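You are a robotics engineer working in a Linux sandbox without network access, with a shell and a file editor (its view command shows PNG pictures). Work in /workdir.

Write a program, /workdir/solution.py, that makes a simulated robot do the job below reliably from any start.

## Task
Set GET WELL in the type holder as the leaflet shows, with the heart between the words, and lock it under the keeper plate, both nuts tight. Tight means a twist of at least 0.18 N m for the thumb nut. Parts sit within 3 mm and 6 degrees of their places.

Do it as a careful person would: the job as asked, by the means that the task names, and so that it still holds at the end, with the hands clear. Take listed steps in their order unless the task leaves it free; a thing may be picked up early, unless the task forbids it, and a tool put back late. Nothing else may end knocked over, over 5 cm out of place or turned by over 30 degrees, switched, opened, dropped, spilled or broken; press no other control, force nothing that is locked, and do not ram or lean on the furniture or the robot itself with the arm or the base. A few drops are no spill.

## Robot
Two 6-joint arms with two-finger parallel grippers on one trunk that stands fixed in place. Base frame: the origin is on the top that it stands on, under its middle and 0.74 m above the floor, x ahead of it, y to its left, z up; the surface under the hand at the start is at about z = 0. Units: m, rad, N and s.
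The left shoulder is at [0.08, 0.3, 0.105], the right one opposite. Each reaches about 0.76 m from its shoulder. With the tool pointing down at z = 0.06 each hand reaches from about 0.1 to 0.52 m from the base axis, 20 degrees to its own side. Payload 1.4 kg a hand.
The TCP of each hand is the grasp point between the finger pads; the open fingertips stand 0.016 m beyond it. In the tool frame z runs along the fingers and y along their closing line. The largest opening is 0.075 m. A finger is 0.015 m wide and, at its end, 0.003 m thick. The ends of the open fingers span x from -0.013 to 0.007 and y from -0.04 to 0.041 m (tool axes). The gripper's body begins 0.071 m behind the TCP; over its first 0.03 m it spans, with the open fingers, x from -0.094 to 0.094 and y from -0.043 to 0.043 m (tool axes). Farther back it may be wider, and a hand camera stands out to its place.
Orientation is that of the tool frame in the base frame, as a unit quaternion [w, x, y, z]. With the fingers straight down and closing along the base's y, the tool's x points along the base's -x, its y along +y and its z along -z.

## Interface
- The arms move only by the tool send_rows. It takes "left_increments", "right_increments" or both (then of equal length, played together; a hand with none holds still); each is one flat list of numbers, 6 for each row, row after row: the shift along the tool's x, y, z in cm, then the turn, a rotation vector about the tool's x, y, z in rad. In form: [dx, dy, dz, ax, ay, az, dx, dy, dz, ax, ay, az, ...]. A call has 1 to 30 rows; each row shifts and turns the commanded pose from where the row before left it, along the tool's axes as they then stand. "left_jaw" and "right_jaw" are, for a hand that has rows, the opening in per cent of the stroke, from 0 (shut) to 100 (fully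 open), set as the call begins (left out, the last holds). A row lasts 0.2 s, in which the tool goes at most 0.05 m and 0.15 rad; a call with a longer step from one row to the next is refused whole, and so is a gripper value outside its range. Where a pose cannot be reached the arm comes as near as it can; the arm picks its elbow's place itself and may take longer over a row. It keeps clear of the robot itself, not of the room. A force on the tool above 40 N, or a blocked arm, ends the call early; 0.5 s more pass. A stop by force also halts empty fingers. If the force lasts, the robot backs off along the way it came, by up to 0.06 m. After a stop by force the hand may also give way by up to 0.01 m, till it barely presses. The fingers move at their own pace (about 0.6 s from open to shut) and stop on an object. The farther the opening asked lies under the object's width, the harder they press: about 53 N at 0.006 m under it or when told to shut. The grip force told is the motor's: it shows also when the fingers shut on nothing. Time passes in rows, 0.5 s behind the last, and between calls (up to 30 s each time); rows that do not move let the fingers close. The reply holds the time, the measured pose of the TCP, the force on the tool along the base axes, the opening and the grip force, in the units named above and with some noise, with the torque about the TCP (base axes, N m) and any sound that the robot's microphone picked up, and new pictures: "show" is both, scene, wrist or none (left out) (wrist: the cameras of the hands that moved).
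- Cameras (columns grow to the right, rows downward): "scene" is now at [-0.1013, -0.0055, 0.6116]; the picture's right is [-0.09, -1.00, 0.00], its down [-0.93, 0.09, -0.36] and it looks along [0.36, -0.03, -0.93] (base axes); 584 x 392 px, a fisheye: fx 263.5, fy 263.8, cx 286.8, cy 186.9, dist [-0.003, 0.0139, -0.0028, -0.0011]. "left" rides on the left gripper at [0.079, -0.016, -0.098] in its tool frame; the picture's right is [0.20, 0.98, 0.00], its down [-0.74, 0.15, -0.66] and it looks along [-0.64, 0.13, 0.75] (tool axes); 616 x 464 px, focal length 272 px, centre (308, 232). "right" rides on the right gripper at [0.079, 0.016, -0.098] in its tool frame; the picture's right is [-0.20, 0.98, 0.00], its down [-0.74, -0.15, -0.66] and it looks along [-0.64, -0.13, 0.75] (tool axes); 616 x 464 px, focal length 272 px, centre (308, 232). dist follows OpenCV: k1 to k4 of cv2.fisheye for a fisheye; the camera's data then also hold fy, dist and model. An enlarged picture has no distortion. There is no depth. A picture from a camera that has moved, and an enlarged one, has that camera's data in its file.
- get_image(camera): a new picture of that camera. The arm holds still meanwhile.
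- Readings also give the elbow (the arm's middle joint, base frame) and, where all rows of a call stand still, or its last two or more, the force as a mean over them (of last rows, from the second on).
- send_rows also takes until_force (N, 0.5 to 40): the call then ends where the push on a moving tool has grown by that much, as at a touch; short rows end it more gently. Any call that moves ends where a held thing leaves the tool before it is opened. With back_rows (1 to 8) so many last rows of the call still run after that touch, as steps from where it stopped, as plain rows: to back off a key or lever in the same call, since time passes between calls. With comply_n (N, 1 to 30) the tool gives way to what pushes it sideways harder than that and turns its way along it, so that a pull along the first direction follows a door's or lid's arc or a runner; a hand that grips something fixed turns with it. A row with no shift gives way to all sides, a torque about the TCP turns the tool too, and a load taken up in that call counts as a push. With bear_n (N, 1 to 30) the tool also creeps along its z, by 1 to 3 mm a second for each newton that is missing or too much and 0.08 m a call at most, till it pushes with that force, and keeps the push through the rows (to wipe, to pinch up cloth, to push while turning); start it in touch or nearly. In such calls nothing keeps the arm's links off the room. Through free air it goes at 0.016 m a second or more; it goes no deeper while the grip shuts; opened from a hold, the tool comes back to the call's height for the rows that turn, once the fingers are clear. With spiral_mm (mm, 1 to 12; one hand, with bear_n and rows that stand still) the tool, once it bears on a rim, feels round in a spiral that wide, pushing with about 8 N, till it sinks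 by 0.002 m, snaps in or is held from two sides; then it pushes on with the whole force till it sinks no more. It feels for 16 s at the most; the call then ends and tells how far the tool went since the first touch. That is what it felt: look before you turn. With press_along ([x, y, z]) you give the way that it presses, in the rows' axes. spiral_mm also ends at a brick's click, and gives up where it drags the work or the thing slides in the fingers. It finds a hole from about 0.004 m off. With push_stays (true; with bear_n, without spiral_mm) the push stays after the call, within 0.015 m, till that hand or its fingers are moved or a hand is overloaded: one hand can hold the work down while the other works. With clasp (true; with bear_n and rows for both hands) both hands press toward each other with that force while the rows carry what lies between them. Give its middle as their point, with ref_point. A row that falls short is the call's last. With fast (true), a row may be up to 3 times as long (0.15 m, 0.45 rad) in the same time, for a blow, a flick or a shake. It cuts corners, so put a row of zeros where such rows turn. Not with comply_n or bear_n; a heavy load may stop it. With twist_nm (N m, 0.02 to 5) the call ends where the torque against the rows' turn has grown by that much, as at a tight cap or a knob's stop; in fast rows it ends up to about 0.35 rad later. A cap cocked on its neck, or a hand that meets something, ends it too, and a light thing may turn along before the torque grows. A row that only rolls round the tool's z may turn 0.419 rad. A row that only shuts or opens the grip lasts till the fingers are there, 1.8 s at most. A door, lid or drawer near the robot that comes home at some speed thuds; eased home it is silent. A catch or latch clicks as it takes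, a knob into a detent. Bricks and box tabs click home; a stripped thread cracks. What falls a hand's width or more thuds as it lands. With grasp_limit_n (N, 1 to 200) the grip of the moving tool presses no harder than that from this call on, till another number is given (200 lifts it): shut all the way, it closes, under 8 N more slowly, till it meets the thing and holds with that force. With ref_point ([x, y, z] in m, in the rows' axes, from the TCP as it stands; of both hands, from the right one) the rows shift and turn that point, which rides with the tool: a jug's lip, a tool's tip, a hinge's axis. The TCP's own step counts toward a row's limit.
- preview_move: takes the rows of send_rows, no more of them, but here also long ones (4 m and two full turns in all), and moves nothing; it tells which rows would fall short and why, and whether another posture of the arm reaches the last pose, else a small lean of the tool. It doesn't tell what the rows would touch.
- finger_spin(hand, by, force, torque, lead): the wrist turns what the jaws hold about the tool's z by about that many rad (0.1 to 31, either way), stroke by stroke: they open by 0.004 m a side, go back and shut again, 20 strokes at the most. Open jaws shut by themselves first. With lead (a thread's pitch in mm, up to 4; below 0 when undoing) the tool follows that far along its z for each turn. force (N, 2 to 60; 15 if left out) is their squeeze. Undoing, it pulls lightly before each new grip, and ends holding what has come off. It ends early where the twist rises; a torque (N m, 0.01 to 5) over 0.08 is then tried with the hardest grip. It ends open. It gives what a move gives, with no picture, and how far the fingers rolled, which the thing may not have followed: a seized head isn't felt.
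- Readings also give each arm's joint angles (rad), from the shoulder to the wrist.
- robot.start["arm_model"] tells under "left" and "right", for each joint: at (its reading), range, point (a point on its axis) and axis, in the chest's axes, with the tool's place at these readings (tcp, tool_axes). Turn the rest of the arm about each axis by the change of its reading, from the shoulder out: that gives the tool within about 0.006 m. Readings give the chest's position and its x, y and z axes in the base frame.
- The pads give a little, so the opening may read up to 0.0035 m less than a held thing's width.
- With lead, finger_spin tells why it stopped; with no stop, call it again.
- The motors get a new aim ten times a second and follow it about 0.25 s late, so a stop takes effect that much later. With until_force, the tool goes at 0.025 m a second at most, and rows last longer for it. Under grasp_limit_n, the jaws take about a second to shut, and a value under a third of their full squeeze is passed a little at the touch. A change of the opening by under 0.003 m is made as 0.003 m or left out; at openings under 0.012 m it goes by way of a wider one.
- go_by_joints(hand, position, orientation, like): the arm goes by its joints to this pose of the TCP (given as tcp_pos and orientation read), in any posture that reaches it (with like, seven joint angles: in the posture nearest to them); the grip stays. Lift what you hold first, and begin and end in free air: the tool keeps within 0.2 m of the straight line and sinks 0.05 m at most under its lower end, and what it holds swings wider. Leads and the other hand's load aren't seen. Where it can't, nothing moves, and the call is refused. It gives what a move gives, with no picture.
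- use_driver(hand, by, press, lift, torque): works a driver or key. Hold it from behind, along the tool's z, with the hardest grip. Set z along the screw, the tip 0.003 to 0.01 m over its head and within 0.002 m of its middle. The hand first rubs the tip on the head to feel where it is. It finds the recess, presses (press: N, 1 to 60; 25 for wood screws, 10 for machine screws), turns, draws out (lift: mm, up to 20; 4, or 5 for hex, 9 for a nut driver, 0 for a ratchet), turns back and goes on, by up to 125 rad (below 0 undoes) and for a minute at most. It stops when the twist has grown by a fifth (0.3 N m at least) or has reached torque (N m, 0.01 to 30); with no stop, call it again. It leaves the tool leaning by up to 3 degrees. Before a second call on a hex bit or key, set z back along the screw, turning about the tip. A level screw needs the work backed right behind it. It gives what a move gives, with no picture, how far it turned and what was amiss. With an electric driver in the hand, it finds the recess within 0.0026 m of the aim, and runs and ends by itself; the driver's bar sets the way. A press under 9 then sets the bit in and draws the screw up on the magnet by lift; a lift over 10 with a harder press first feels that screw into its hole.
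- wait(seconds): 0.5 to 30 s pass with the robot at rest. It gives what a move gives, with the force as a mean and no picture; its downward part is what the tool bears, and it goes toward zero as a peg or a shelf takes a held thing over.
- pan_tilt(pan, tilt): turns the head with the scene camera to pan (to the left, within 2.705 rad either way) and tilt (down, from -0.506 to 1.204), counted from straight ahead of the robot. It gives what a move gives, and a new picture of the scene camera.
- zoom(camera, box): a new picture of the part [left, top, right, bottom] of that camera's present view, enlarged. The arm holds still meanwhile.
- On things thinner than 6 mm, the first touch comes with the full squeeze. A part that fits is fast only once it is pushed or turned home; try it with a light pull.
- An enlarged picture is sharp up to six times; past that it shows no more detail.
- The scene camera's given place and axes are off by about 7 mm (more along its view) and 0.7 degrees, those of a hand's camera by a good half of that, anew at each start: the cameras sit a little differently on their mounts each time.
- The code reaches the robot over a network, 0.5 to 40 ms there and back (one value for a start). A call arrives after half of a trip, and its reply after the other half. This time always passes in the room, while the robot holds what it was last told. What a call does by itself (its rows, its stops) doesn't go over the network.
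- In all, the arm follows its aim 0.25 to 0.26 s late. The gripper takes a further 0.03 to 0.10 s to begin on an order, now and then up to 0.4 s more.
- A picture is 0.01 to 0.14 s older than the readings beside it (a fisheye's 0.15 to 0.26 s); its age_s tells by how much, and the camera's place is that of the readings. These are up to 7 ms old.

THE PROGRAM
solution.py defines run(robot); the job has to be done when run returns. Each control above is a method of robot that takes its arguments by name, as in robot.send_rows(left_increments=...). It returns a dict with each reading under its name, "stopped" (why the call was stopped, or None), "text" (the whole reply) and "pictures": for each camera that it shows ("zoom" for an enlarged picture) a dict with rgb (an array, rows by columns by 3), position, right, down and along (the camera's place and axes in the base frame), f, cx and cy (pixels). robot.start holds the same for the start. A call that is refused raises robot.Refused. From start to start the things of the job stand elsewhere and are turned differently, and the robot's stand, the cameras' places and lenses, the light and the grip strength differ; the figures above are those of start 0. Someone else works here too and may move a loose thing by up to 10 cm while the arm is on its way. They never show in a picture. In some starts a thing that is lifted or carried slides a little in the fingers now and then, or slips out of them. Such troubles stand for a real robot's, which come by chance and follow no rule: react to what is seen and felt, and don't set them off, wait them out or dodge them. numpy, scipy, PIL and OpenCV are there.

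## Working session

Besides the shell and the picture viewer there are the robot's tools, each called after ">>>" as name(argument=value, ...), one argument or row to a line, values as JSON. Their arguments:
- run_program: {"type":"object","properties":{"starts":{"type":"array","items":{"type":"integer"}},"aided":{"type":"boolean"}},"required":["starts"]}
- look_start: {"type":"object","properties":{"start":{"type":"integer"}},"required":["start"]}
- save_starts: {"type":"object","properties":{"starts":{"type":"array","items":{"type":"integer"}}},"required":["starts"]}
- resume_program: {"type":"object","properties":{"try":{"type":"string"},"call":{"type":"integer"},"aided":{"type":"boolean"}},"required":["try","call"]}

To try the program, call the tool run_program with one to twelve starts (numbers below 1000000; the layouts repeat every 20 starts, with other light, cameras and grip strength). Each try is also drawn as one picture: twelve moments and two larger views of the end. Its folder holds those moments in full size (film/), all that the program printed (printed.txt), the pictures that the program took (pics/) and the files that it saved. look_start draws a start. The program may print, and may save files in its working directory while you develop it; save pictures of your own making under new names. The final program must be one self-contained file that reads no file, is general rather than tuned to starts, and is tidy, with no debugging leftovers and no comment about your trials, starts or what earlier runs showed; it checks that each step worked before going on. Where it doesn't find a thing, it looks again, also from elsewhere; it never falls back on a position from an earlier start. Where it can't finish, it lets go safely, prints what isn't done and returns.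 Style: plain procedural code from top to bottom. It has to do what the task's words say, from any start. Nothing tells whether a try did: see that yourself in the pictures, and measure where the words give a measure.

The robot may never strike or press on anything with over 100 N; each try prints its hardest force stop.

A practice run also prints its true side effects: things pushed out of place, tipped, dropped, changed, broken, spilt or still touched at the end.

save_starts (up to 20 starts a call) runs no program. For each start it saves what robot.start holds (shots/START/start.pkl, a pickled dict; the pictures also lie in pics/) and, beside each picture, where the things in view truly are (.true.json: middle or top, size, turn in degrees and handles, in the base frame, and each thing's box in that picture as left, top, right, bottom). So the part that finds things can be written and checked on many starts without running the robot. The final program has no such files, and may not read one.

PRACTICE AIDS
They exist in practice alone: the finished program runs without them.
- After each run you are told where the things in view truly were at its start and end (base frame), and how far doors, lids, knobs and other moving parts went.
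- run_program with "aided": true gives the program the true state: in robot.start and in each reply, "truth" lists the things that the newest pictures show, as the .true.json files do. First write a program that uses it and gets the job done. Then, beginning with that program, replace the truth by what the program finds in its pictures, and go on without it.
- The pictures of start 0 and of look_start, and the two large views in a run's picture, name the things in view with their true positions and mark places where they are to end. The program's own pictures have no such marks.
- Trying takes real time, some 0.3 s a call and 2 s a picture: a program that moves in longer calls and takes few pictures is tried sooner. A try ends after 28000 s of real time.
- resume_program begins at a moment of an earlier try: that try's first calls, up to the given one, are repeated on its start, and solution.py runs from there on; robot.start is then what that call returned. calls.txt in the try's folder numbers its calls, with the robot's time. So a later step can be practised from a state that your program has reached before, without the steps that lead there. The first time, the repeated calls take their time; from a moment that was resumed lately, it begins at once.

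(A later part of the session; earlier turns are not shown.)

```bash
cd /workdir && cat src/e_arm.py src/f_survey.py
```

```text
# ---------------------------------------------------------------- the arms

ARM_BASES = {"right": np.array([60.0, -300, 0]), "left": np.array([60.0, 300, 0])}
SHOULDER_AT, UPPER_ARM, FOREARM, WRIST = np.array([20.0, 0, 105]), 264.0, np.array([245.0, 0, 60]), 74.0
TOOL_OFFSET = np.array([44.0, 0, 166.2])
JOINT_LOW, JOINT_HIGH = np.array([[-2.4, -1.4, 0.52, -1.47, -1.45, -1.98], [2.4, 1.9, 2.95, 1.47, 1.45, 1.98]])
JOINT_FRICTION = np.array([6, 15, 14, 10, 10, 11]) * 1e-3
STROKE, TRAVEL_HEIGHT = 75.0, 95.0
HAND_BODY = box(42, 60, -130, -66) - X * 28
HAND_POINTS = box(25, 20, 0, 0)[::2] + Z * FINGERTIP


def tool_at(arm, joints):
    """The tool's pose for swing, shoulder, elbow, wrist pitch, wrist side and roll."""
    swing, shoulder, elbow, pitch, side, roll = joints
    return (shift(arm["base"]) @ turn(Z * swing) @ shift(SHOULDER_AT) @ turn(Y * shoulder) @ shift(Z * UPPER_ARM)
            @ turn(Y * (elbow - np.pi / 2)) @ shift(FOREARM) @ turn(Y * (pitch - np.pi / 2)) @ shift(-Z * WRIST)
            @ turn(X * side) @ turn(Z * roll) @ DOWNWARD @ shift(TOOL_OFFSET))


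def polar(arm, pose):
    """A tool pose as swing, the wrist's distance from the arm's base, the tool's height, lean, side lean and roll."""
    wrist = apply(pose, -TOOL_OFFSET) - arm["base"]
    swing = np.arctan2(wrist[1], wrist[0])
    axes = turn(-Z * swing) @ pose @ DOWNWARD
    return np.array([swing, length(wrist[:2]), pose[2, 3], np.arctan2(axes[0, 2], axes[2, 2]),
                     -np.arcsin(np.clip(axes[1, 2], -1, 1)), np.arctan2(axes[1, 0], axes[1, 1])])


def from_polar(arm, place):
    swing, distance, height, lean, side, roll = place
    pose = (shift(arm["base"]) @ turn(Z * swing) @ shift(X * distance) @ turn(Y * lean) @ turn(X * side)
            @ turn(Z * roll) @ DOWNWARD @ shift(TOOL_OFFSET))
    pose[2, 3] = height
    return pose


def joints_for(arm, pose):
    """The joint angles for a tool pose; beyond its reach the arm comes out stretched."""
    swing, distance, _, lean, side, roll = polar(arm, pose)
    ahead = distance - SHOULDER_AT[0] + WRIST * np.sin(lean)
    up = apply(pose, -TOOL_OFFSET)[2] - SHOULDER_AT[2] + WRIST * np.cos(lean)
    span, forearm = np.hypot(ahead, up), length(FOREARM)
    at_shoulder = np.arccos(np.clip((UPPER_ARM ** 2 + span ** 2 - forearm ** 2) / (2 * UPPER_ARM * span), -1, 1))
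    at_elbow = np.arccos(np.clip((UPPER_ARM ** 2 + forearm ** 2 - span ** 2) / (2 * UPPER_ARM * forearm), -1, 1))
    shoulder, elbow = np.arctan2(ahead, up) - at_shoulder, np.pi - at_elbow + np.arctan2(FOREARM[2], FOREARM[0])
    return np.array([swing, shoulder, elbow, lean + np.pi - shoulder - elbow, side, roll])


def joint_room(arm, pose):
    """How far the tightest joint is from its limit at a pose."""
    joints = joints_for(arm, pose) - arm["offsets"]
    return min((joints - JOINT_LOW).min(), (JOINT_HIGH - joints).min())


def read_pose(reading, name):
    w, x, y, z = reading[name + "_orientation"]
    pose = shift(1000 * np.array(reading[name + "_tcp_pos"]))
    pose[:3, :3] = Rotation.from_quat([x, y, z, w]).as_matrix()
    return pose


def make_arm(robot, name):
    """An arm's state. Its joints truly stand at their readings plus errors, and trail their aims by lag."""
    tool, view = read_pose(robot.start, name), make_view(robot.start["pictures"][name])
    lens = {"f": view["f"], "centre": view["centre"], "size": np.array(view["rgb"].shape[1::-1])}
    return {"robot": robot, "name": name, "base": ARM_BASES[name], "reading": robot.start, "command": tool,
            "mount": inverse(tool) @ view["pose"], "lens": lens, "grid": None,
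            "offsets": np.zeros(6), "errors": np.zeros(6), "lag": np.array([-JOINT_FRICTION, JOINT_FRICTION]),
            "in_step": False, "parked": False, "load": None}


def joints_now(arm):
    return joints_for(arm, read_pose(arm["reading"], arm["name"]))


def tool_now(arm):
    return tool_at(arm, joints_now(arm) + arm["errors"])


def gap_now(arm):
    return 1000 * arm["reading"][arm["name"] + "_finger_gap"]


def rows_through(start, poses, longest=45.0, widest=0.14):
    """The rows that lead the commanded pose from start through the poses."""
    rows = []
    for pose in poses:
        step = difference(pose, start)
        count = int(max(length(step[:3]) / longest, length(step[3:]) / widest)) + 1
        for _ in range(count):
            rows.append(np.r_[step[:3] @ start[:3, :3] / 10, step[3:] @ start[:3, :3]] / count)
            start = nudged(start, step / count)
    return np.array(rows).reshape(-1, 6)


def send(arm, aims, rest=1, gap=None, **options):
    """Runs the arm through joint aims and lets it rest for some rows; raises if it does not get through."""
    name, poses = arm["name"], [tool_at(arm, aim) for aim in aims]
    rows = np.vstack([rows_through(arm["command"], poses), np.zeros((rest, 6))])
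    if gap is not None:
        options[name + "_jaw"] = float(np.clip(100 * gap / STROKE, 0, 100))
    arm["parked"] = False
    for part in np.array_split(rows, (len(rows) + 29) // 30):
        arm["reading"] = arm["robot"].send_rows(**{name + "_increments": part.ravel().tolist()}, **options)
        trouble = arm["reading"]["stopped"] or ("out of reach" if "out of reach" in arm["reading"]["text"] else None)
        if trouble:
            arm["command"], arm["in_step"] = read_pose(arm["reading"], name), False
            raise RuntimeError(f"the {name} arm stopped: {trouble}")
    arm["command"] = poses[-1] if poses else arm["command"]


def get_in_step(arm):
    """Makes the commanded pose known again, by a move that sets it outright. Needs free air."""
    name, reading = arm["name"], arm["reading"]
    arm["command"] = read_pose(reading, name)
    arm["reading"] = arm["robot"].go_by_joints(hand=name, position=reading[name + "_tcp_pos"],
                                               orientation=reading[name + "_orientation"],
                                               like=reading[name + "_joint angles"])
    arm["in_step"] = True


def follow(arm, poses, share=1.0, learn=True, **options):
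    """Moves the tool through the poses, aiming each joint ahead by as much as its friction holds it back."""
    before, aim = joints_now(arm), joints_for(arm, arm["command"])
    middle, half = arm["lag"].mean(0), (arm["lag"][1] - arm["lag"][0]) / 2
    aims, reached, ways = [], before, np.zeros(6)
    for pose in poses:
        goal = joints_for(arm, pose) - arm["errors"]
        moving = np.abs(goal - reached) > 0.001
        ways = np.where(moving, np.sign(goal - reached), ways)
        aim, reached = np.where(moving, goal + middle + share * half * ways, aim), np.where(moving, goal, reached)
        aims.append(aim)
    send(arm, aims, **options)
    if learn:
        after = joints_now(arm)
        for side, way in enumerate((-1, 1)):
            stuck = way * (after - before) < 0.0015
            known = (ways == way) & (~stuck | (way * (aim - after - arm["lag"][side]) > 0))
            arm["lag"][side] += known * np.where(stuck, 1.0, 0.6) * (aim - after - arm["lag"][side])
        width = np.clip(arm["lag"][1] - arm["lag"][0], 0.8 * JOINT_FRICTION, 3.5 * JOINT_FRICTION)
        arm["lag"] = np.clip(arm["lag"].mean(0), -0.04, 0.04) + np.outer([-0.5, 0.5], width)


def line(start, end, step=15.0):
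    way = difference(end, start)
    count = int(max(length(way[:3]) / step, length(way[3:]) / 0.08)) + 1
    return [nudged(start, way * k / count) for k in range(1, count + 1)]


def farthest(pose, other, points):
    """The most that any of the points differs between two poses."""
    return length(apply(pose, points) - apply(other, points)).max()


def least_correction(arm, target, points):
    """The tool's pose after the smallest turn of the joints that brings its points about to their target."""
    joints = joints_now(arm) + arm["errors"]
    here = apply(tool_at(arm, joints), points).ravel()
    slopes = np.array([apply(tool_at(arm, joints + step), points).ravel() - here for step in 1e-4 * np.eye(6)]) / 1e-4
    damping = len(points) * np.diag([25.0, 25, 25, 12, 12, 4]) ** 2
    return tool_at(arm, joints + np.linalg.solve(slopes @ slopes.T + damping, slopes @ (apply(target, points).ravel() - here)))


def move_to(arm, target, within=1.0, points=HAND_POINTS, **options):
    """Moves the tool straight through free air, and corrects it till the points of the tool are within bounds."""
    follow(arm, line(tool_now(arm), target), 0.8, **options)
    for _ in range(4):
        if farthest(tool_now(arm), target, points) < within:
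            break
        follow(arm, [least_correction(arm, target, points)])


def press_to(arm, target):
    """Moves the tool slowly toward a pose that it may not reach for what it meets."""
    follow(arm, line(tool_now(arm), target, 2.5), 0.8, learn=False, rest=2)


def come_down(arm, target, height):
    """Lowers the tool onto a pose from a height above it.

    Each joint arrives from the same side every time, so that its play and friction repeat themselves.
    """
    above, here = shift(Z * height) @ target, tool_now(arm)
    lifted, top = shift(Z * max(above[2, 3] - here[2, 3], 0)) @ here, joints_for(arm, above)
    aside = tool_at(arm, top + np.where(joints_for(arm, target) < top - 0.0005, 0.008, -0.008))
    follow(arm, 2 * [lifted] + line(lifted, aside) + 2 * [aside] + 3 * [above] + line(above, target, 2.5), learn=False, rest=2)


def route(arm, start, end):
    """Tool poses from start to end, clear above the things and well away from the arm's own base."""
    first, last = polar(arm, start), polar(arm, end)
    height = max(first[2], last[2], TRAVEL_HEIGHT)
    corners = [first, np.r_[first[:2], height, first[3:]], np.r_[first[0], max(first[1], 230), height, first[3:]],
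               np.r_[last[0], max(last[1], 230), height, last[3:]], np.r_[last[:2], height, last[3:]], last]
    poses = []
    for here, there in zip(corners, corners[1:]):
        way = np.abs(there - here)
        spin = abs((there - here)[[0, 5]].sum()) + way[3] + way[4]
        for share in np.linspace(0, 1, int(np.ceil(max((450 * way[0] + way[1] + way[2]) / 35, spin / 0.11))) + 1)[1:]:
            place = here + share * (there - here)
            while joint_room(arm, from_polar(arm, place)) < 0 and place[3] > there[3] - 0.6:
                place[3] -= 0.03
            poses.append(from_polar(arm, place if place[3] > there[3] - 0.6 else here + share * (there - here)))
    return poses or [end]


def clear_of_itself(arm, poses):
    """Asks the robot whether the arm can pass through the poses."""
    poses = poses[len(poses) % (len(poses) // 20 + 1)::len(poses) // 20 + 1] + poses[-1:]
    aims = [tool_at(arm, joints_for(arm, pose) - arm["errors"]) for pose in poses]
    rows = rows_through(arm["command"], aims, np.inf, np.inf)
    reply = arm["robot"].preview_move(**{arm["name"] + "_increments": rows.ravel().tolist()})
    return "fall short" not in reply["text"]


def travel(arm, target, **options):
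    arm["errors"] = arm["offsets"]
    follow(arm, route(arm, tool_now(arm), target), 0.8, rest=2, **options)


def park(arm):
    """Swings the arm aside, away from the other one."""
    travel(arm, from_polar(arm, [1.2 * np.sign(arm["base"][1]), 250, 160, 0, 0, 0]))
    arm["parked"] = True


def set_gap(arm, gap, **options):
    send(arm, [], rest=4, gap=gap, **options)
    return gap_now(arm)


# ---------------------------------------------------------------- the hand cameras

def look(arm):
    """A picture from the hand's camera. Where the mat's grid shows, it corrects the arm's errors at this place."""
    reply = arm["robot"].get_image(camera=arm["name"])
    view = make_view(reply["pictures"][arm["name"]])
    view["pose"] = tool_now(arm) @ arm["mount"]
    guess = inverse(arm["grid"]) @ view["pose"]
    seen = grid_pose(view, guess)
    if seen is not None:
        seen[:2, 3] = guess[:2, 3] + wrap(seen[:2, 3] - guess[:2, 3], GRID)
        if length(difference(seen, guess) / [9, 9, 7, 0.05, 0.05, 0.05]) < 1:
            view["pose"] = arm["grid"] @ seen
            arm["errors"] = joints_for(arm, view["pose"] @ inverse(arm["mount"])) - joints_now(arm)
    return view


def look_closely(arm, point, half_width):
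    """An enlarged picture from the hand's camera that takes in so much to either side of a point."""
    whole, size = {**arm["lens"], "pose": tool_now(arm) @ arm["mount"]}, arm["lens"]["size"]
    half = size / 2 * np.clip(2 * half_width * whole["f"] / length(point - whole["pose"][:3, 3]) / size[1], 0.17, 1)
    middle = np.clip(project(whole, point), half, size - half)
    reply = arm["robot"].zoom(camera=arm["name"], box=np.round(np.r_[middle - half, middle + half]).astype(int).tolist())
    view = make_view(reply["pictures"]["zoom"])
    view["pose"] = whole["pose"]
    return view


def hand_solids(arm):
    return [apply(tool_now(arm), corners) for corners in finger_shape(gap_now(arm))["solids"] + [HAND_BODY]]


def find_fingers(arm):
    """Corrects the camera's place on the hand by where it sees the open fingers; says whether it saw them."""
    view = {**look_closely(arm, apply(tool_now(arm), Z * 2), 42), "pose": arm["mount"]}
    spread = [6, 6, 6, 0.002, 0.002, 0.002]
    pose, score = search_edges(view, finger_shape(gap_now(arm)), np.eye(4), spread, lattice(1.5, 12, 12, 12), tries=12)
    if score > 0.6:
        arm["mount"] = inverse(pose) @ arm["mount"]
    return score > 0.6


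def fit_arm(arm, sightings):
    """Finds the joints' offsets, the camera's turn on its mount and the grid's place from sightings of the grid."""
    def unpack(values):
        return np.r_[0, values[:5]], turn(values[5:8]) @ arm["mount"], standing(*values[8:10], 0, values[10])

    def gaps(values):
        offsets, mount, grid = unpack(values)
        return np.array([difference(inverse(grid) @ tool_at(arm, joints + offsets) @ mount, seen)
                         for joints, seen in sightings])

    def misfit(values, sideways):
        found = gaps(values)
        found[:, :2] = sideways * wrap(found[:, :2], GRID)
        doubts = [0.015, 0.015, 0.025, 0.03, 0.035, 0.006, 0.006, 0.006]
        return np.r_[(found / [1.3, 1.3, 1, 0.006, 0.006, 0.006]).ravel(), values[:8] / doubts]

    def solve(values, sideways):
        return least_squares(misfit, values, args=(sideways,), loss="soft_l1", x_scale="jac", max_nfev=12)

    level, fits = solve(np.zeros(11), 0).x, []
    for roll in np.arange(-0.09, 0.1, 0.03):
        values = level + roll * np.isin(np.arange(11), (4, 10))
        values[8:10] += np.angle(np.exp(2j * np.pi * gaps(values)[:, :2] / GRID).sum(0)) * GRID / (2 * np.pi)
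        fits.append(solve(values, 1))
    arm["offsets"], arm["mount"], arm["grid"] = unpack(min(fits, key=lambda fit: fit.cost).x)
    arm["errors"] = arm["offsets"]


def calibrate(arm):
    """Learns how far the arm and its camera truly are from their readings, by looking at the mat from several poses."""
    get_in_step(arm)
    inward = -np.sign(arm["base"][1])
    places = [(0.3, 330, 115, 0, 0, 0.3), (0.5, 400, 110, -0.3, 0, -0.9), (0.85, 390, 110, -0.1, 0, 0),
              (0.9, 290, 115, 0, 0.25, 0.7), (0.6, 330, 110, 0, 0, 1.5), (0.35, 240, 130, -0.1, -0.2, 0.8),
              (0.75, 240, 110, 0, 0, -0.3), (0.7, 350, 150, -0.3, 0, 0.6), (1.0, 350, 105, 0, 0, -0.8),
              (0.15, 300, 120, 0, 0, 1.0)]
    sightings, fingers = [], False
    for place in places:
        travel(arm, from_polar(arm, np.array(place) * [inward, 1, 1, 1, inward, inward]), gap=STROKE)
        fingers = fingers or find_fingers(arm)
        view = make_view(arm["robot"].get_image(camera=arm["name"])["pictures"][arm["name"]])
        seen = grid_pose(view, tool_now(arm) @ arm["mount"])
        sightings += [] if seen is None else [(joints_now(arm), seen)]
        if fingers and len(sightings) >= 7:
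            break
    if not fingers or len(sightings) < 4:
        raise RuntimeError(f"the {arm['name']} camera does not show its fingers and the mat's grid")
    fit_arm(arm, sightings)


# ---------------------------------------------------------------- keeping track of the things

SHAPES = {"block": BLOCK, "nut": NUT, "plate": PLATE, "holder": HOLDER}
MIDDLES = {"block": BLOCK_MIDDLE, "nut": Z * 12, "plate": Z * 3, "holder": Z * 0}
SCAN_PLACES = [("right", (-0.75, 270, 165, 0.3, 0, -0.5)), ("right", (-1.55, 270, 165, 0.3, 0, 0.5)),
               ("right", (0.3, 270, 165, 0.3, 0, 0)), ("right", (-0.35, 340, 170, 0, 0, 0)),
               ("right", (0.9, 320, 170, 0, 0, 0)), ("left", (-0.3, 300, 170, 0.1, 0, 0))]


def middle_of(thing):
    return apply(thing["pose"], MIDDLES[thing["kind"]])


def solids_of(things):
    return [apply(thing["pose"], corners) for thing in things for corners in SHAPES[thing["kind"]]["solids"]]


def loose(world, kind):
    return [thing for thing in world["things"] if thing["kind"] == kind and thing["seat"] is None]


def seated(world):
    return [thing for thing in world["things"] if thing["seat"] is not None]


def holder_solids(world, but=None):
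    """The holder's body and all that sits in it."""
    return solids_of([world["holder"]])[:1] + solids_of([thing for thing in seated(world) if thing is not but])


def forget(world, thing):
    world["things"] = [other for other in world["things"] if other is not thing]


def move_holder(world, pose):
    """Notes the holder's pose, and that of all that sits in it."""
    world["holder"]["pose"] = pose
    for thing in seated(world):
        thing["pose"] = pose @ thing["seat"]


def note(world, found, sure):
    """Adds a block or a nut to the known things, unless a better sighting of it is there; sure means seen from near."""
    found, middle = {**found, "sure": sure, "seat": None}, middle_of(found)
    on_holder = (np.abs(apply(inverse(world["holder"]["pose"]), middle)[:2]) < [135, 42]).all()
    if middle[0] > 570 or (on_holder and found["kind"] == "nut" and not sure):
        return
    for thing in world["things"]:
        if thing["kind"] == found["kind"] and length(middle_of(thing) - middle) < (12 if thing["seat"] is not None else 24):
            if thing["seat"] is None and (sure, found["merit"]) > (thing["sure"], thing["merit"]):
                thing.update(found)
            return
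    world["things"].append(found)


def make_way(world, arm=None):
    """Parks every arm but the one that is to work."""
    for other in world["arms"].values():
        if other is not arm and not other["parked"]:
            park(other)


def survey(world):
    """Looks over the whole table with the scene camera, part by part."""
    make_way(world)
    whole = world["robot"].pan_tilt(pan=0.0, tilt=1.1)["pictures"]["scene"]
    views = []
    for x, y in itertools.product((110, 390), (-560, -330, -100, 110, 300)):
        ray = apply(inverse(camera_pose(whole)), [x, y, 10])
        pixel = np.array([whole["cx"], whole["cy"]]) + whole["f"] * np.arctan2(length(ray[:2]), ray[2]) * unit(ray[:2])
        reply = world["robot"].zoom(camera="scene", box=np.round(np.r_[pixel - 56, pixel + 56]).astype(int).tolist())
        views.append(make_view(reply["pictures"]["zoom"]))
    for kind, pose in find_holder_and_plate(views).items():
        if not any(thing["kind"] == kind for thing in world["things"]):
            world["things"].append({"kind": kind, "pose": pose, "sign": None, "match": 0.0, "sure": False, "seat": None})
    holders = loose(world, "holder")
    if not holders:
        raise LookupError("the type holder is not to be seen")
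    world["holder"] = holders[0]
    move_holder(world, holders[0]["pose"])
    for view in views:
        for found in things_in(view):
            note(world, found, False)
    top = top_view(views, MAT_TOP)
    room = cv2.distanceTransform(np.pad(mat_mask(top), 1).astype(np.uint8), cv2.DIST_L2, 5)[1:-1, 1:-1] * MAP_STEP
    world["spots"] = on_level(top, np.argwhere(room[::8, ::8] > 42)[:, ::-1] * 8.0, MAT_TOP)


def look_about(world, arm):
    """Looks closely at every block or nut in the hand camera's view that isn't known to be there."""
    view, others = look(arm), hand_solids(arm)
    for pixels in brass_pieces(view) + dark_pieces(view, others):
        spot = on_level(view, pixels.mean(0), 17)
        known = [middle_of(thing) for thing in world["things"] if thing["sure"] or thing["match"] > 0.85]
        if length(spot - view["pose"][:3, 3]) < 380 and all(length(spot - middle) > 24 for middle in known):
            for found in things_in(look_closely(arm, spot, 40), others, spot):
                note(world, found, found["merit"] > 1.9)


def scan(world, places):
    """Looks about from above with the hand cameras, where the scene camera may be kept from seeing."""
    for name, place in places:
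        arm = world["arms"][name]
        make_way(world, arm)
        travel(arm, from_polar(arm, place))
        look_about(world, arm)


def fit_holder(world, arm, view, reach):
    """Finds the holder in a picture within a reach of where it was; says whether it is there."""
    holder, others = world["holder"], hand_solids(arm)
    others += solids_of([thing for thing in world["things"] if thing["seat"] is not None or thing is arm["load"]])
    spread = [3, 3, 1, 0.005, 0.005, 0.02]
    if reach > 5:
        pose, score = search_edges(view, HOLDER, holder["pose"], [20, 20, 1.5, 0.006, 0.006, 0.05],
                                   lattice(2.5, reach, reach, 0), np.arange(-2, 3) * DEGREE, others, 4)
        pockets_off = [pose @ shift(X * count * POCKET_PITCH) for count in (-2, -1, 1, 2)]
        rival = max(fit_edges(view, HOLDER, other, spread, 1.5, others)[1] for other in pockets_off)
    else:
        (pose, score), rival = fit_edges(view, HOLDER, holder["pose"], spread, reach, others), 0
    seen = score > max(0.5, rival - 0.05)
    if seen:
        move_holder(world, pose)
    return seen


def find_holder(world):
    """Finds the holder exactly, from where a hand camera sees the whole of it."""
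    for _ in range(3):
        middle = middle_of(world["holder"])
        arm = min(world["arms"].values(), key=lambda arm: length(middle - arm["base"]) + 150 * (arm["name"] == "left"))
        make_way(world, arm)
        swing = np.arctan2(*(middle - arm["base"])[1::-1])
        travel(arm, from_polar(arm, [swing, min(length(middle - arm["base"]) + 55, 380), 150, -0.15, 0, -swing]))
        if fit_holder(world, arm, look(arm), 30):
            world["holder"]["sure"] = True
            return
        forget(world, world["holder"])
        survey(world)
    raise LookupError("the type holder is not where the scene camera shows it")
```

```bash
cd /workdir && cat src/g_plan.py
```

```text
# ---------------------------------------------------------------- choosing grips and places

MOST_LEAN, HOVER, PLAY, SWEEP = 35 * DEGREE, 45.0, 7.0, 1.75
ALIKE = {"block": [np.eye(4)], "plate": [np.eye(4), turn(Z * np.pi)],
         "nut": [turn(Z * angle) for angle in np.arange(0, 360, 30) * DEGREE]}
CORNERS = {"block": BLOCK_CORNERS, "nut": NUT_CORNERS, "plate": box(118, 20, 0, PLATE_THICKNESS)}


def make_grip(width, spin, lean, tip, cost, depth=0.0):
    """A way to hold a thing: the tool's pose on it, turned about its z and then leaning about the closing line."""
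    tool = shift(tip) @ turn(Z * spin * DEGREE) @ turn(X * np.pi) @ turn(Y * lean * DEGREE) @ shift(Z * (depth - FINGERTIP))
    return {"tool": tool, "width": width, "cost": cost}


# With the first grips a thing can be set in its place; the others serve to lay it ready for those.
SETTING_GRIPS = {
    "block": [make_grip(18, spin, lean, (2.5 * np.cos(spin * DEGREE), 0, 15.3), abs(lean) / 10 + spin / 180)
              for spin, lean in ((0, 0), (0, -12), (180, 0), (180, -12), (180, 12))],
    "plate": [make_grip(40, 0, lean, (ahead, 0, -2.5), abs(lean) / 10 + abs(ahead - 38) / 10)
              for ahead in (38, 0) for lean in (0, -15, 15)],
    "nut": [make_grip(28, 0, 0, (0, 0, 8.5), 0)]}
FETCHING_GRIPS = {
    "block": [make_grip(18, spin, lean, (0, 0, 15 + abs(lean) / 12), 0) for spin in (0, 180) for lean in range(-33, 34, 11)]
    + [make_grip(26, spin, lean, (0, 0, 8.5), 0.3, 2) for spin in (0, 180) for lean in range(45, 316, 10)]
    + [make_grip(16, spin, lean, (0, 0, 12), 0.1, 3) for spin in (90, 270) for lean in range(0, 360, 11)],
    "plate": [make_grip(40, 0, lean, (0, 0, -2.5), 0) for lean in range(-30, 31, 15)],
    "nut": [make_grip(28, 0, lean, (0, 0, 9), 0) for lean in range(-33, 34, 11)]}


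def hand_outline(gap):
    """Points on the fingers, the gripper's body and the camera, in the tool's frame."""
    levels = ((16, -6, 3), (10, -12, 3.5), (4, -17, 5), (-8, -26, 7), (-25, -37, 14), (-50, -50, 28))
    fingers = [(x, side * (gap / 2 + y), z) for z, back, thick in levels for x in np.linspace(back, 6, 5)
               for y in (0, thick) for side in (-1, 1)]
    return np.vstack([fingers, HAND_BODY, box(15, 35, -115, -75) + X * 80])


def clearance(points, things):
    """The least distance of the points from the things."""
    least = np.inf
    for thing in things:
        local = apply(inverse(thing["pose"]), points)
        for corners in SHAPES[thing["kind"]]["solids"]:
            least = min(least, length(local - np.clip(local, corners.min(0), corners.max(0))).min())
    return least


def hover_over(tool):
    return tool @ shift(-Z * HOVER)


def lean_of(tool):
    return np.pi - tilt_of(tool)


def effort(arm, tool, gap, things):
    """How awkward it is to bring the hand to a pose between the things; infinite where it can't be done."""
    if lean_of(tool) > MOST_LEAN + 0.1:
        return np.inf
    room = min(joint_room(arm, tool), joint_room(arm, hover_over(tool)))
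    if room < 0.02:
        return np.inf
    points = apply(tool, hand_outline(gap))
    from_base = length((points - arm["base"])[:, :2]).min()
    from_pole = length(points[:, :2]).min()
    near = [thing for thing in things if length(middle_of(thing) - tool[:3, 3]) < 230]
    free = clearance(np.vstack([points, points - 15 * tool[:3, 2]]), near)
    if free < 1.5 or from_base < 55 or from_pole < 45 or polar(arm, tool)[1] < 110:
        return np.inf
    return (lean_of(tool) ** 2 * 4 + max(0.3 - room, 0) * 8 + max(8 - free, 0) * 0.4
            + max(110 - min(from_base, from_pole), 0) * 0.03)


def besides(world, thing):
    return [other for other in world["things"] if other is not thing]


def picking_effort(world, arm, thing, pose, grip):
    tool, floor = pose @ grip["tool"], apply(pose, CORNERS[thing["kind"]])[:, 2].min()
    if lean_of(tool) > MOST_LEAN + 0.1 or apply(tool, HAND_POINTS * [0.24, 0.8, 1])[:, 2].min() < floor - 4 * (thing["kind"] == "plate"):
        return np.inf
    return grip["cost"] + effort(arm, tool, grip["width"] + 2 * PLAY, besides(world, thing))


def rolled_to(world, arm, seat, on_nut, roll):
    """A nut's seat, turned about the stud till the wrist that holds the nut so stands at a roll."""
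    for _ in range(6):
        seat = seat @ turn(Z * wrap(roll - polar(arm, world["holder"]["pose"] @ seat @ on_nut)[5]))
    return seat


def stroke(world, arm, seat, on_nut, rolls):
    """The tool's poses that turn a nut on its stud through the wrist's rolls."""
    return [world["holder"]["pose"] @ rolled_to(world, arm, seat, on_nut, roll) @ on_nut for roll in rolls]


def best_seating(world, arm, kind, seat, on_thing):
    """The least effort to seat a thing that the tool holds so, and the seat turned to suit."""
    seats = [seat @ alike for alike in ALIKE[kind]]
    if kind == "nut":
        seats = [rolled_to(world, arm, seat, on_thing, 1.3)]
        if min(joint_room(arm, tool) for tool in stroke(world, arm, seat, on_thing, np.linspace(-SWEEP, SWEEP, 7))) < 0.08:
            return np.inf, seat
    return min(((effort(arm, world["holder"]["pose"] @ way @ on_thing, 30, []), way) for way in seats), key=lambda way: way[0])


def setting_grips(world, kind, seat):
    """The arms and grips with which a thing can be seated, each with its effort."""
    ways = [(best_seating(world, arm, kind, seat, grip["tool"])[0] + 12 * (name == "left" and kind != "nut"), arm, grip)
            for name, arm in world["arms"].items() for grip in SETTING_GRIPS[kind]]
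    ways = sorted((way for way in ways if way[0] < np.inf), key=lambda way: way[0])
    if not ways:
        raise RuntimeError(f"no hand reaches the place for the {kind}")
    return ways


def laid_down(kind, held):
    """The pose in which to let go of a thing so that it comes out as upright as may be, the tool heading along x."""
    poses = [DOWNWARD @ turn(Y * lean) @ held for lean in np.linspace(-MOST_LEAN, MOST_LEAN, 29)]
    pose = min(poses, key=tilt_of)
    corners = apply(pose, CORNERS[kind])
    return shift(-np.r_[corners.mean(0)[:2], corners[:, 2].min()]) @ pose


def choose_grip(world, thing, seat):
    """The arm and the tool's pose to pick a thing up with: so that it can be seated at once, or else laid ready."""
    kind, ways = thing["kind"], []
    setting = setting_grips(world, kind, seat) if kind != "block" or thing["sign"] else []
    fetching = [(6 + 3 * (name == "left") + 6 * max(tilt_of(laid_down(kind, inverse(grip["tool"]))) - 0.3, 0), arm, grip)
                for name, arm in world["arms"].items() for grip in FETCHING_GRIPS[kind]]
    for (cost, arm, grip), alike in itertools.product(setting + fetching, ALIKE[kind]):
        cost += picking_effort(world, arm, thing, thing["pose"] @ alike, grip)
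        if cost < np.inf:
            away = np.abs(polar(arm, thing["pose"] @ alike @ grip["tool"]) - polar(arm, tool_now(arm)))[3:].sum()
            ways.append((cost + 0.3 * away + arm["parked"], arm, grip, thing["pose"] @ alike))
    for _, arm, grip, pose in sorted(ways, key=lambda way: way[0])[:25]:
        make_way(world, arm)
        if can_get_to(arm, pose @ grip["tool"]):
            thing["pose"] = pose
            return arm, grip
    raise RuntimeError(f"no hand can take hold of a {kind} where it lies")


def can_get_to(arm, tool):
    return clear_of_itself(arm, route(arm, tool_now(arm), hover_over(tool)) + [tool])


def choose_spot(world, arm, seat):
    """A pose on a free part of the mat to lay the arm's load down in, from where it can best be seated."""
    load = arm["load"]
    kind, others, laid = load["kind"], besides(world, load), laid_down(load["kind"], load["held"])
    setting, ways = setting_grips(world, kind, seat)[:2], []
    bases = [arm["base"], setting[0][1]["base"]]
    spots = sorted(world["spots"], key=lambda spot: max(abs(length(spot - base) - 290) for base in bases)
                   + 0.15 * length(spot - load["pose"][:3, 3]))
    spots = [spot for spot in spots if clearance(spot[None] + Z * 12, others) > 35]
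    for spot, angle in itertools.product(spots[:60:3], np.arange(0, 360, 30) * DEGREE):
        pose = standing(*spot, angle) @ laid
        cost = effort(arm, pose @ inverse(load["held"]), load["width"] + 2 * PLAY, others)
        if cost < np.inf and clearance(apply(pose, CORNERS[kind]), others) > 15:
            if tilt_of(pose) < 0.8:
                cost += min(first + picking_effort(world, setter, load, settled(pose) @ alike, grip)
                            for first, setter, grip in setting for alike in ALIKE[kind][::3 if kind == "nut" else 1])
            ways.append((cost, pose))
    for cost, pose in sorted(ways, key=lambda way: way[0])[:12]:
        if cost < np.inf and can_get_to(arm, pose @ inverse(load["held"])):
            return pose
    raise RuntimeError(f"there is no free spot to lay a {kind} down")


def settled(pose):
    """The upright pose on the mat that a tilted one falls into."""
    pose = nudged(pose, np.r_[0, 0, 0, unit(np.cross(pose[:3, 2], Z)) * tilt_of(pose)])
    return standing(*pose[:2, 3], MAT_TOP, heading(pose))
```

```bash
cd /workdir && cat src/h_task.py
```

```text
# ---------------------------------------------------------------- picking up and laying down

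PINCH_FRAME = turn(X * np.pi / 2)
LEAST_SCORES = {"block": 0.45, "nut": 0.35, "plate": 0.45}
RIMS = {"block": POCKET_DEPTH, "plate": STUD_TOP - PLATE_SEAT, "nut": STUD_TOP - NUT_SEAT - NUT_TRAVEL}
LIGHT_GRIP, FULL_GRIP = 13, 200


def find_again(world, arm, thing):
    """Finds a thing exactly from above; says whether it is near where it was taken to be."""
    view, others, kind = look(arm), hand_solids(arm), thing["kind"]
    if kind == "plate":
        pose, score = search_edges(view, PLATE, thing["pose"], [20, 20, 3, 0.03, 0.015, 0.05], lattice(2.5, 25, 25, 0),
                                   np.arange(-3, 4) * DEGREE, others)
        found = [{"kind": kind, "pose": pose}] if score > LEAST_SCORES[kind] else []
    else:
        middle = middle_of(thing)
        found = things_in(look_closely(arm, middle, 32 if thing["sure"] else 48), others, middle)
        found = [other for other in found if other["kind"] == kind and length(middle_of(other) - middle) < 30]
    if found:
        best = min(found, key=lambda other: length(middle_of(other) - middle_of(thing)))
        if kind == "nut":
            best["pose"] = best["pose"] @ turn(Z * (heading(thing["pose"]) - heading(best["pose"])))
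        thing.update(best, sure=True)
    return bool(found)


def view_of(arm, thing):
    """A picture from the hand's camera that shows the whole of a thing, as large as may be."""
    return look(arm) if thing["kind"] == "plate" else look_closely(arm, middle_of(thing), 30)


def fit_load(arm, view, others=()):
    """Finds how the load sits between the fingers, where it may have slid and turned about the closing line."""
    load, frame = arm["load"], tool_now(arm) @ PINCH_FRAME
    view = {**view, "pose": inverse(frame) @ view["pose"]}
    others = [apply(inverse(frame), corners) for corners in [*hand_solids(arm), *others]]
    shape, pose = SHAPES[load["kind"]], inverse(PINCH_FRAME) @ load["held"]
    long = load["kind"] == "plate"
    spread = [2, 2, 0.5, 0.015, 0.015 if load["kind"] != "nut" else 1e-3, 0.05]
    fit = fit_edges(view, shape, pose, spread, 1.5, others)
    if fit[1] < 0.8 * load["score"]:
        angles = np.arange(-6, 7) * (1.5 if long else 5) * DEGREE
        spread = [8, 8, 0.5, 0.015, 0.015, 0.3]
        fit = max(fit, search_edges(view, shape, pose, spread, lattice(1.0, 9, 9, 0), angles, others, 8), key=lambda f: f[1])
    if fit[1] < LEAST_SCORES[load["kind"]]:
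        raise RuntimeError(f"the {load['kind']} is not to be seen between the fingers")
    load.update(held=PINCH_FRAME @ fit[0], pose=frame @ fit[0], score=fit[1])


def holds(arm):
    return arm["load"] is not None and abs(gap_now(arm) - arm["load"]["width"] + 1.5) < 4


def carry(arm):
    """Checks that the load is still in the hand, and notes where it is."""
    if not holds(arm):
        raise RuntimeError(f"the {arm['load']['kind']} has left the fingers")
    arm["load"]["pose"] = tool_now(arm) @ arm["load"]["held"]


def pick_up(world, arm, thing, grip):
    """Takes hold of a thing from the hover above it, and lifts it."""
    move_to(arm, hover_over(thing["pose"] @ grip["tool"]) @ shift(Z * 15), 2.0, gap=grip["width"] + 2 * PLAY)
    for back in (14, 0):
        move_to(arm, thing["pose"] @ grip["tool"] @ shift(-Z * back), 1.5 if back else 1.0)
        spread = [3, 3, 1.5, 0.015, 0.015, 1e-3 if thing["kind"] == "nut" else 0.04]
        pose, score = fit_edges(view_of(arm, thing), SHAPES[thing["kind"]], thing["pose"], spread, 2.5, hand_solids(arm))
        if score < LEAST_SCORES[thing["kind"]]:
            raise RuntimeError(f"the {thing['kind']} is no longer under the hand")
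        thing["pose"] = pose
    if farthest(tool_now(arm), thing["pose"] @ grip["tool"], HAND_POINTS[:, None].mean(0)) > 1.5:
        move_to(arm, thing["pose"] @ grip["tool"], 1.0)
    off = inverse(grip["tool"]) @ inverse(thing["pose"]) @ tool_now(arm)
    held = inverse(grip["tool"] @ shift(off[:3, 3] * [1, 0, 1]) @ turn(turn_of(off) * Y))
    set_gap(arm, 0, grasp_limit_n=FULL_GRIP)
    arm["load"] = thing
    thing.update(held=held, width=grip["width"], grip=grip, score=1.0, misses=0)
    carry(arm)
    follow(arm, line(tool_now(arm), shift(Z * 35) @ tool_now(arm) @ shift(-Z * 5)))
    carry(arm)
    fit_load(arm, view_of(arm, thing))


def let_go(arm):
    """Opens the fingers just clear of the load and draws the hand back."""
    load = arm["load"]
    carry(arm)
    set_gap(arm, load["width"] + 2 * PLAY - 4)
    arm["load"] = None
    follow(arm, line(tool_now(arm), hover_over(tool_now(arm))))


def lay_down(world, arm, seat):
    """Lays the load on a free spot of the mat."""
    load = arm["load"]
    while True:
        pose = choose_spot(world, arm, seat)
        travel(arm, shift(Z * HOVER) @ pose @ inverse(load["held"]))
        carry(arm)
        view = look(arm)
        ground = lattice(4, 24, 24, 0) + np.r_[apply(pose, MIDDLES[load["kind"]])[:2], MAT_TOP]
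        ground = ground[~hidden(view, ground, hand_solids(arm) + solids_of([load])) & in_picture(view, project(view, ground))]
        if (sample(mat_mask(view).astype(np.float32), project(view, ground)[None]) < 0.5).sum() <= 0.15 * len(ground):
            break
        world["spots"] = [spot for spot in world["spots"] if length(spot - pose[:3, 3]) > 50]
    fit_load(arm, view_of(arm, load))
    tool = pose @ inverse(load["held"])
    tool[2, 3] += MAT_TOP - apply(tool @ load["held"], CORNERS[load["kind"]])[:, 2].min()
    move_to(arm, shift(Z * 5) @ tool, 2.0)
    press_to(arm, shift(-Z * 1.5) @ tool)
    let_go(arm)
    load.update(pose=settled(load["pose"]) if tilt_of(load["pose"]) < 0.8 else load["pose"], sure=False)


# ---------------------------------------------------------------- seating a thing in the holder

def well_held(load):
    """Whether the load sits in the fingers nearly as one of the grips for seating has it."""
    if not any(load["grip"] is grip for grip in SETTING_GRIPS[load["kind"]]):
        return False
    off = inverse(load["grip"]["tool"]) @ inverse(load["held"]) @ shift(Z * FINGERTIP)
    slid, turned = off[:3, 3] - Z * FINGERTIP, abs(turn_of(off)[1])
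    most = {"block": (4.5, 3.5, 0.2), "plate": (12, 2.5, 0.2), "nut": (2.0, 3.0, 0.06)}[load["kind"]]
    return abs(slid[0]) < most[0] and abs(slid[2]) < most[1] and turned < most[2]


def telling_points(kind):
    """The points of a thing that have to meet their places."""
    return {"block": box(8, 13, 0, 0)[::2], "plate": np.outer(STUD_XS, X), "nut": drum(3, 0, 10, 4)}[kind]


def sight(world, arm, seat, reach):
    """Finds the holder and the load in one picture; gives the way of the load's telling points to their places."""
    load = arm["load"]
    carry(arm)
    view = look(arm)
    carry(arm)
    seen = fit_holder(world, arm, view, reach)
    if seen and load["kind"] != "plate":
        view = look_closely(arm, (apply(world["holder"]["pose"] @ seat, Z * RIMS[load["kind"]]) + middle_of(load)) / 2, 42)
        seen = fit_holder(world, arm, view, 1.0)
    if not seen:
        world["holder"]["sure"] = False
        raise RuntimeError("the type holder is not where it was")
    fit_load(arm, view, holder_solids(world))
    points = telling_points(load["kind"])
    return apply(world["holder"]["pose"] @ seat, points) - apply(load["pose"], points)


def line_up(world, arm, seat):
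    """Brings the load over its seat, clear of all that stands beside it."""
    load = arm["load"]
    for first in (True, False):
        tool = shift(Z * (RIMS[load["kind"]] + 25)) @ world["holder"]["pose"] @ seat @ inverse(load["held"])
        if farthest(tool_now(arm), tool, HAND_POINTS) > 40:
            travel(arm, tool)
        else:
            move_to(arm, tool, 2.0)
        if length(sight(world, arm, seat, 8 if first else 2.5)[:, :2]).max() < 4:
            break


def press_home(world, arm, seat):
    """Lowers the load to its rim, each time aiming off by what it missed before, till it goes in; then presses it down."""
    load, place, errors = arm["load"], world["holder"]["pose"] @ seat, arm["errors"]
    rim_height = RIMS[load["kind"]]
    for count in range(14):
        if not well_held(load):
            raise RuntimeError(f"the {load['kind']} has slid in the fingers")
        held, aim = load["held"], rim_height + (-5 if count else 3)
        come_down(arm, shift(Z * aim) @ place @ inverse(held), rim_height + 7 - aim)
        height = -sight(world, arm, seat, 2.5)[:, 2].min()
        miss = difference(shift(Z * aim) @ world["holder"]["pose"] @ seat, tool_now(arm) @ held)
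        arm["errors"] = errors
        if height < rim_height - 2.3:
            break
        place = nudged(place, miss * ([0.6, 0.6, 0, 0, 0, 0.6] if count else 0.9))
    else:
        raise RuntimeError(f"the {load['kind']} does not find its place")
    press_to(arm, shift(-Z * 3) @ place @ inverse(load["held"]))
    if height > 3.5 and -sight(world, arm, seat, 2.5)[:, 2].min() > 3.5:
        raise RuntimeError(f"the {load['kind']} does not go home")


def sits_right(world, arm, thing, seat):
    """Looks whether a thing that has been let go sits in its seat."""
    view = look(arm)
    fit_holder(world, arm, view, 2.5)
    thing["pose"] = pose = world["holder"]["pose"] @ seat
    view = view if thing["kind"] == "plate" else look_closely(arm, middle_of(thing), 35)
    spread = [1, 1, 3, 0.05, 0.05, 1e-3 if thing["kind"] == "nut" else 0.02]
    others = hand_solids(arm) + holder_solids(world, thing)
    thing["pose"], score = fit_edges(view, SHAPES[thing["kind"]], pose, spread, 1.5, others)
    return score > LEAST_SCORES[thing["kind"]] and farthest(thing["pose"], pose, telling_points(thing["kind"])) < 3


def set_in(world, arm, seat):
    """Seats the load in the holder and lets go of it; a nut gets its first turn on the thread."""
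    load = arm["load"]
    load["misses"] += 1
    line_up(world, arm, seat)
    press_home(world, arm, seat)
    if load["kind"] == "nut":
        turn_nut(world, arm, seat, inverse(load["held"]))
    let_go(arm)
    if not sits_right(world, arm, load, seat):
        raise RuntimeError(f"the {load['kind']} does not sit right")
    load.update(seat=seat.copy(), pose=world["holder"]["pose"] @ seat, tight=False)


# ---------------------------------------------------------------- tightening a nut

ON_NUT = SETTING_GRIPS["nut"][0]["tool"]
SNUG_TWIST, FULL_TWIST = 0.16, 0.37  # N m as read, with the wrist's friction


def twist_now(arm):
    return arm["reading"][arm["name"] + "_ft_torque"][2]


def rolls_to(arm, end, step):
    start = polar(arm, tool_now(arm))[5]
    return np.linspace(start, end, int(abs(end - start) / step) + 2)[1:]


def turn_nut(world, arm, seat, on_nut):
    """Turns a nut clockwise as far as the wrist goes, bearing on it lightly; says whether it has become stiff."""
    try:
        follow(arm, stroke(world, arm, seat @ shift(-Z * 1.5), on_nut, rolls_to(arm, -SWEEP, 0.115)),
               learn=False, twist_nm=0.22)
    except RuntimeError as stop:
        if "torque" not in str(stop):
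            raise
        return True
    return twist_now(arm) > SNUG_TWIST


def draw_tight(world, arm, seat):
    """Turns a snug nut on in small steps; says whether its twist has reached the full measure."""
    twists = [0.0]
    for tool in stroke(world, arm, seat, ON_NUT, rolls_to(arm, -SWEEP, 0.04)[:25]):
        follow(arm, [tool], learn=False, rest=2)
        twists.append(twist_now(arm))
        if np.mean(twists[-2:]) > FULL_TWIST:
            return True
    return False


def tighten(world, nut):
    """Runs a nut down its stud with a light grip that slips when it is snug, then draws it tight with a firm one."""
    _, arm, grip = setting_grips(world, "nut", nut["seat"])[0]
    make_way(world, arm)
    wide, snug = grip["width"] + 2 * PLAY, False
    travel(arm, hover_over(*stroke(world, arm, nut["seat"], ON_NUT, [SWEEP])), gap=wide)
    for _ in range(24):
        if not sits_right(world, arm, nut, nut["seat"]):
            world["holder"]["sure"] = False
            raise RuntimeError("the nut is not to be seen on its stud")
        nut["seat"][2, 3] = apply(inverse(world["holder"]["pose"]), nut["pose"][:3, 3])[2]
        snug = snug and nut["seat"][2, 3] < NUT_SEAT + 1.5
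        move_to(arm, *stroke(world, arm, nut["seat"], ON_NUT, [SWEEP]), 1.8)
        if abs(set_gap(arm, 0, grasp_limit_n=FULL_GRIP if snug else LIGHT_GRIP) - grip["width"] + 1.5) > 4:
            set_gap(arm, wide)
            raise RuntimeError("the fingers have missed the nut")
        nut["tight"] = snug and draw_tight(world, arm, nut["seat"])
        snug = snug or turn_nut(world, arm, nut["seat"], ON_NUT)
        set_gap(arm, wide)
        if nut["tight"]:
            return back_off(arm)
        if not arm["in_step"]:
            get_in_step(arm)
        follow(arm, stroke(world, arm, nut["seat"] @ shift(Z * 1.5), ON_NUT, rolls_to(arm, SWEEP, 0.115)), learn=False)
    raise LookupError("the nut does not get tight")


# ---------------------------------------------------------------- the job

def back_off(arm):
    """Draws the hand up into free air, and makes its commanded pose known again if it isn't."""
    if not arm["in_step"]:
        arm["command"] = read_pose(arm["reading"], arm["name"])
    tool = tool_now(arm)
    if tool[2, 3] < 80:
        follow(arm, line(tool, shift(Z * 25) @ tool @ shift(-Z * 20)), learn=False)
    if not arm["in_step"]:
        get_in_step(arm)


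def recover(world):
    """After a mishap: frees the hands, and looks for a thing that has left the fingers."""
    for arm in world["arms"].values():
        load = arm["load"]
        if load is not None and not holds(arm):
            arm["load"] = None
            forget(world, load)
            set_gap(arm, load["width"] + 2 * PLAY)
        if not arm["parked"]:
            back_off(arm)


def candidates(world, kind, sign, seat):
    """The loose things that are, or may turn out to be, the wanted one; the likeliest first."""
    place = (world["holder"]["pose"] @ seat)[:3, 3]
    named = [thing for thing in loose(world, kind) if thing["sign"] == sign]
    unclear = [thing for thing in loose(world, kind) if thing["sign"] != sign and (thing["sign"] is None or thing["match"] < 0.85)]
    return (sorted(named, key=lambda thing: length(middle_of(thing) - place) + 500 * (0 < thing["match"] < 0.85))
            + sorted(unclear, key=lambda thing: thing["match"]))


def fetch(world, kind, sign, seat):
    """Finds the wanted thing and picks it up; gives the arm that holds it."""
    searches = [SCAN_PLACES[:2], SCAN_PLACES[2:]]
    for _ in range(16):
        things = candidates(world, kind, sign, seat)
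        if not things:
            if not searches:
                break
            survey(world)
            if not candidates(world, kind, sign, seat):
                scan(world, searches.pop(0))
            continue
        thing = things[0]
        arm, grip = choose_grip(world, thing, seat)
        hover = hover_over(thing["pose"] @ grip["tool"])
        if farthest(tool_now(arm), hover, HAND_POINTS) < 25:
            move_to(arm, hover, 4.0, gap=STROKE)
        else:
            travel(arm, hover, gap=STROKE)
        if not find_again(world, arm, thing):
            forget(world, thing)
            look_about(world, arm)
        elif thing["sign"] == sign or (thing["sign"] is None and tilt_of(thing["pose"]) > 0.8):
            tool = thing["pose"] @ grip["tool"]
            if farthest(hover_over(tool), hover, HAND_POINTS) < 15 and picking_effort(world, arm, thing, thing["pose"], grip) < np.inf:
                pick_up(world, arm, thing, grip)
                return arm
        else:
            thing["match"] = 1.0
    raise LookupError(f"the {kind} is not to be found")


def bring(world, kind, sign, seat):
    """Takes a thing to its seat, or to a free spot from where it can be seated."""
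    laden = [arm for arm in world["arms"].values() if arm["load"] is not None]
    arm = laden[0] if laden else fetch(world, kind, sign, seat)
    make_way(world, arm)
    cost, turned = best_seating(world, arm, kind, seat, inverse(arm["load"]["held"]))
    if cost < np.inf and well_held(arm["load"]) and arm["load"]["misses"] < 3:
        set_in(world, arm, turned)
    else:
        lay_down(world, arm, seat)


def steps():
    """What the leaflet asks for, in its order: a name, the kind of thing, its sign and its seat in the holder."""
    blocks = [(f"the {sign} in pocket {k + 1}", "block", sign, shift([x, 0, -POCKET_DEPTH]))
              for k, (sign, x) in enumerate(zip(ROW, POCKET_XS))]
    nuts = [(f"the {side} nut", "nut", None, shift([x, 0, NUT_SEAT + NUT_TRAVEL]))
            for side, x in zip(("left", "right"), STUD_XS)]
    return blocks + [("the keeper plate", "plate", None, shift(Z * PLATE_SEAT))] + nuts


def sitting(world, kind, seat):
    """The thing that has been set in a seat, or None."""
    return next((thing for thing in seated(world) if thing["kind"] == kind and abs(thing["seat"][0, 3] - seat[0, 3]) < 1), None)


def steps_left(world):
    things = [(step, sitting(world, step[1], step[3])) for step in steps()]
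    return [step for step, thing in things if thing is None or (thing["kind"] == "nut" and not thing["tight"])]


def work(world):
    """Does the steps in their order, and tries again after a mishap."""
    tries, trouble = {}, None
    while steps_left(world):
        name, kind, sign, seat = steps_left(world)[0]
        tries[name] = tries.get(name, 0) + 1
        if tries[name] > 16:
            raise LookupError(f"{name} takes too many tries")
        try:
            if trouble:
                recover(world)
            trouble = None
            if not world["holder"]["sure"]:
                find_holder(world)
            if sitting(world, kind, seat):
                tighten(world, sitting(world, kind, seat))
            else:
                bring(world, kind, sign, seat)
        except (RuntimeError, world["robot"].Refused) as mishap:
            trouble = mishap
            print(f"Trying {name} again, as {mishap}.")


def run(robot):
    world = {"robot": robot, "arms": {name: make_arm(robot, name) for name in ARM_BASES}, "things": []}
    try:
        for arm in world["arms"].values():
            get_in_step(arm)
        for name in ("left", "right"):
            make_way(world, world["arms"][name])
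            calibrate(world["arms"][name])
        survey(world)
        scan(world, SCAN_PLACES[:2])
        work(world)
        print("GET WELL is set, with the heart between the words, and both nuts are tight.")
    except (LookupError, RuntimeError, robot.Refused) as trouble:
        print(f"Not done: {', '.join(step[0] for step in steps_left(world))}; {trouble}.")
    make_way(world)
```

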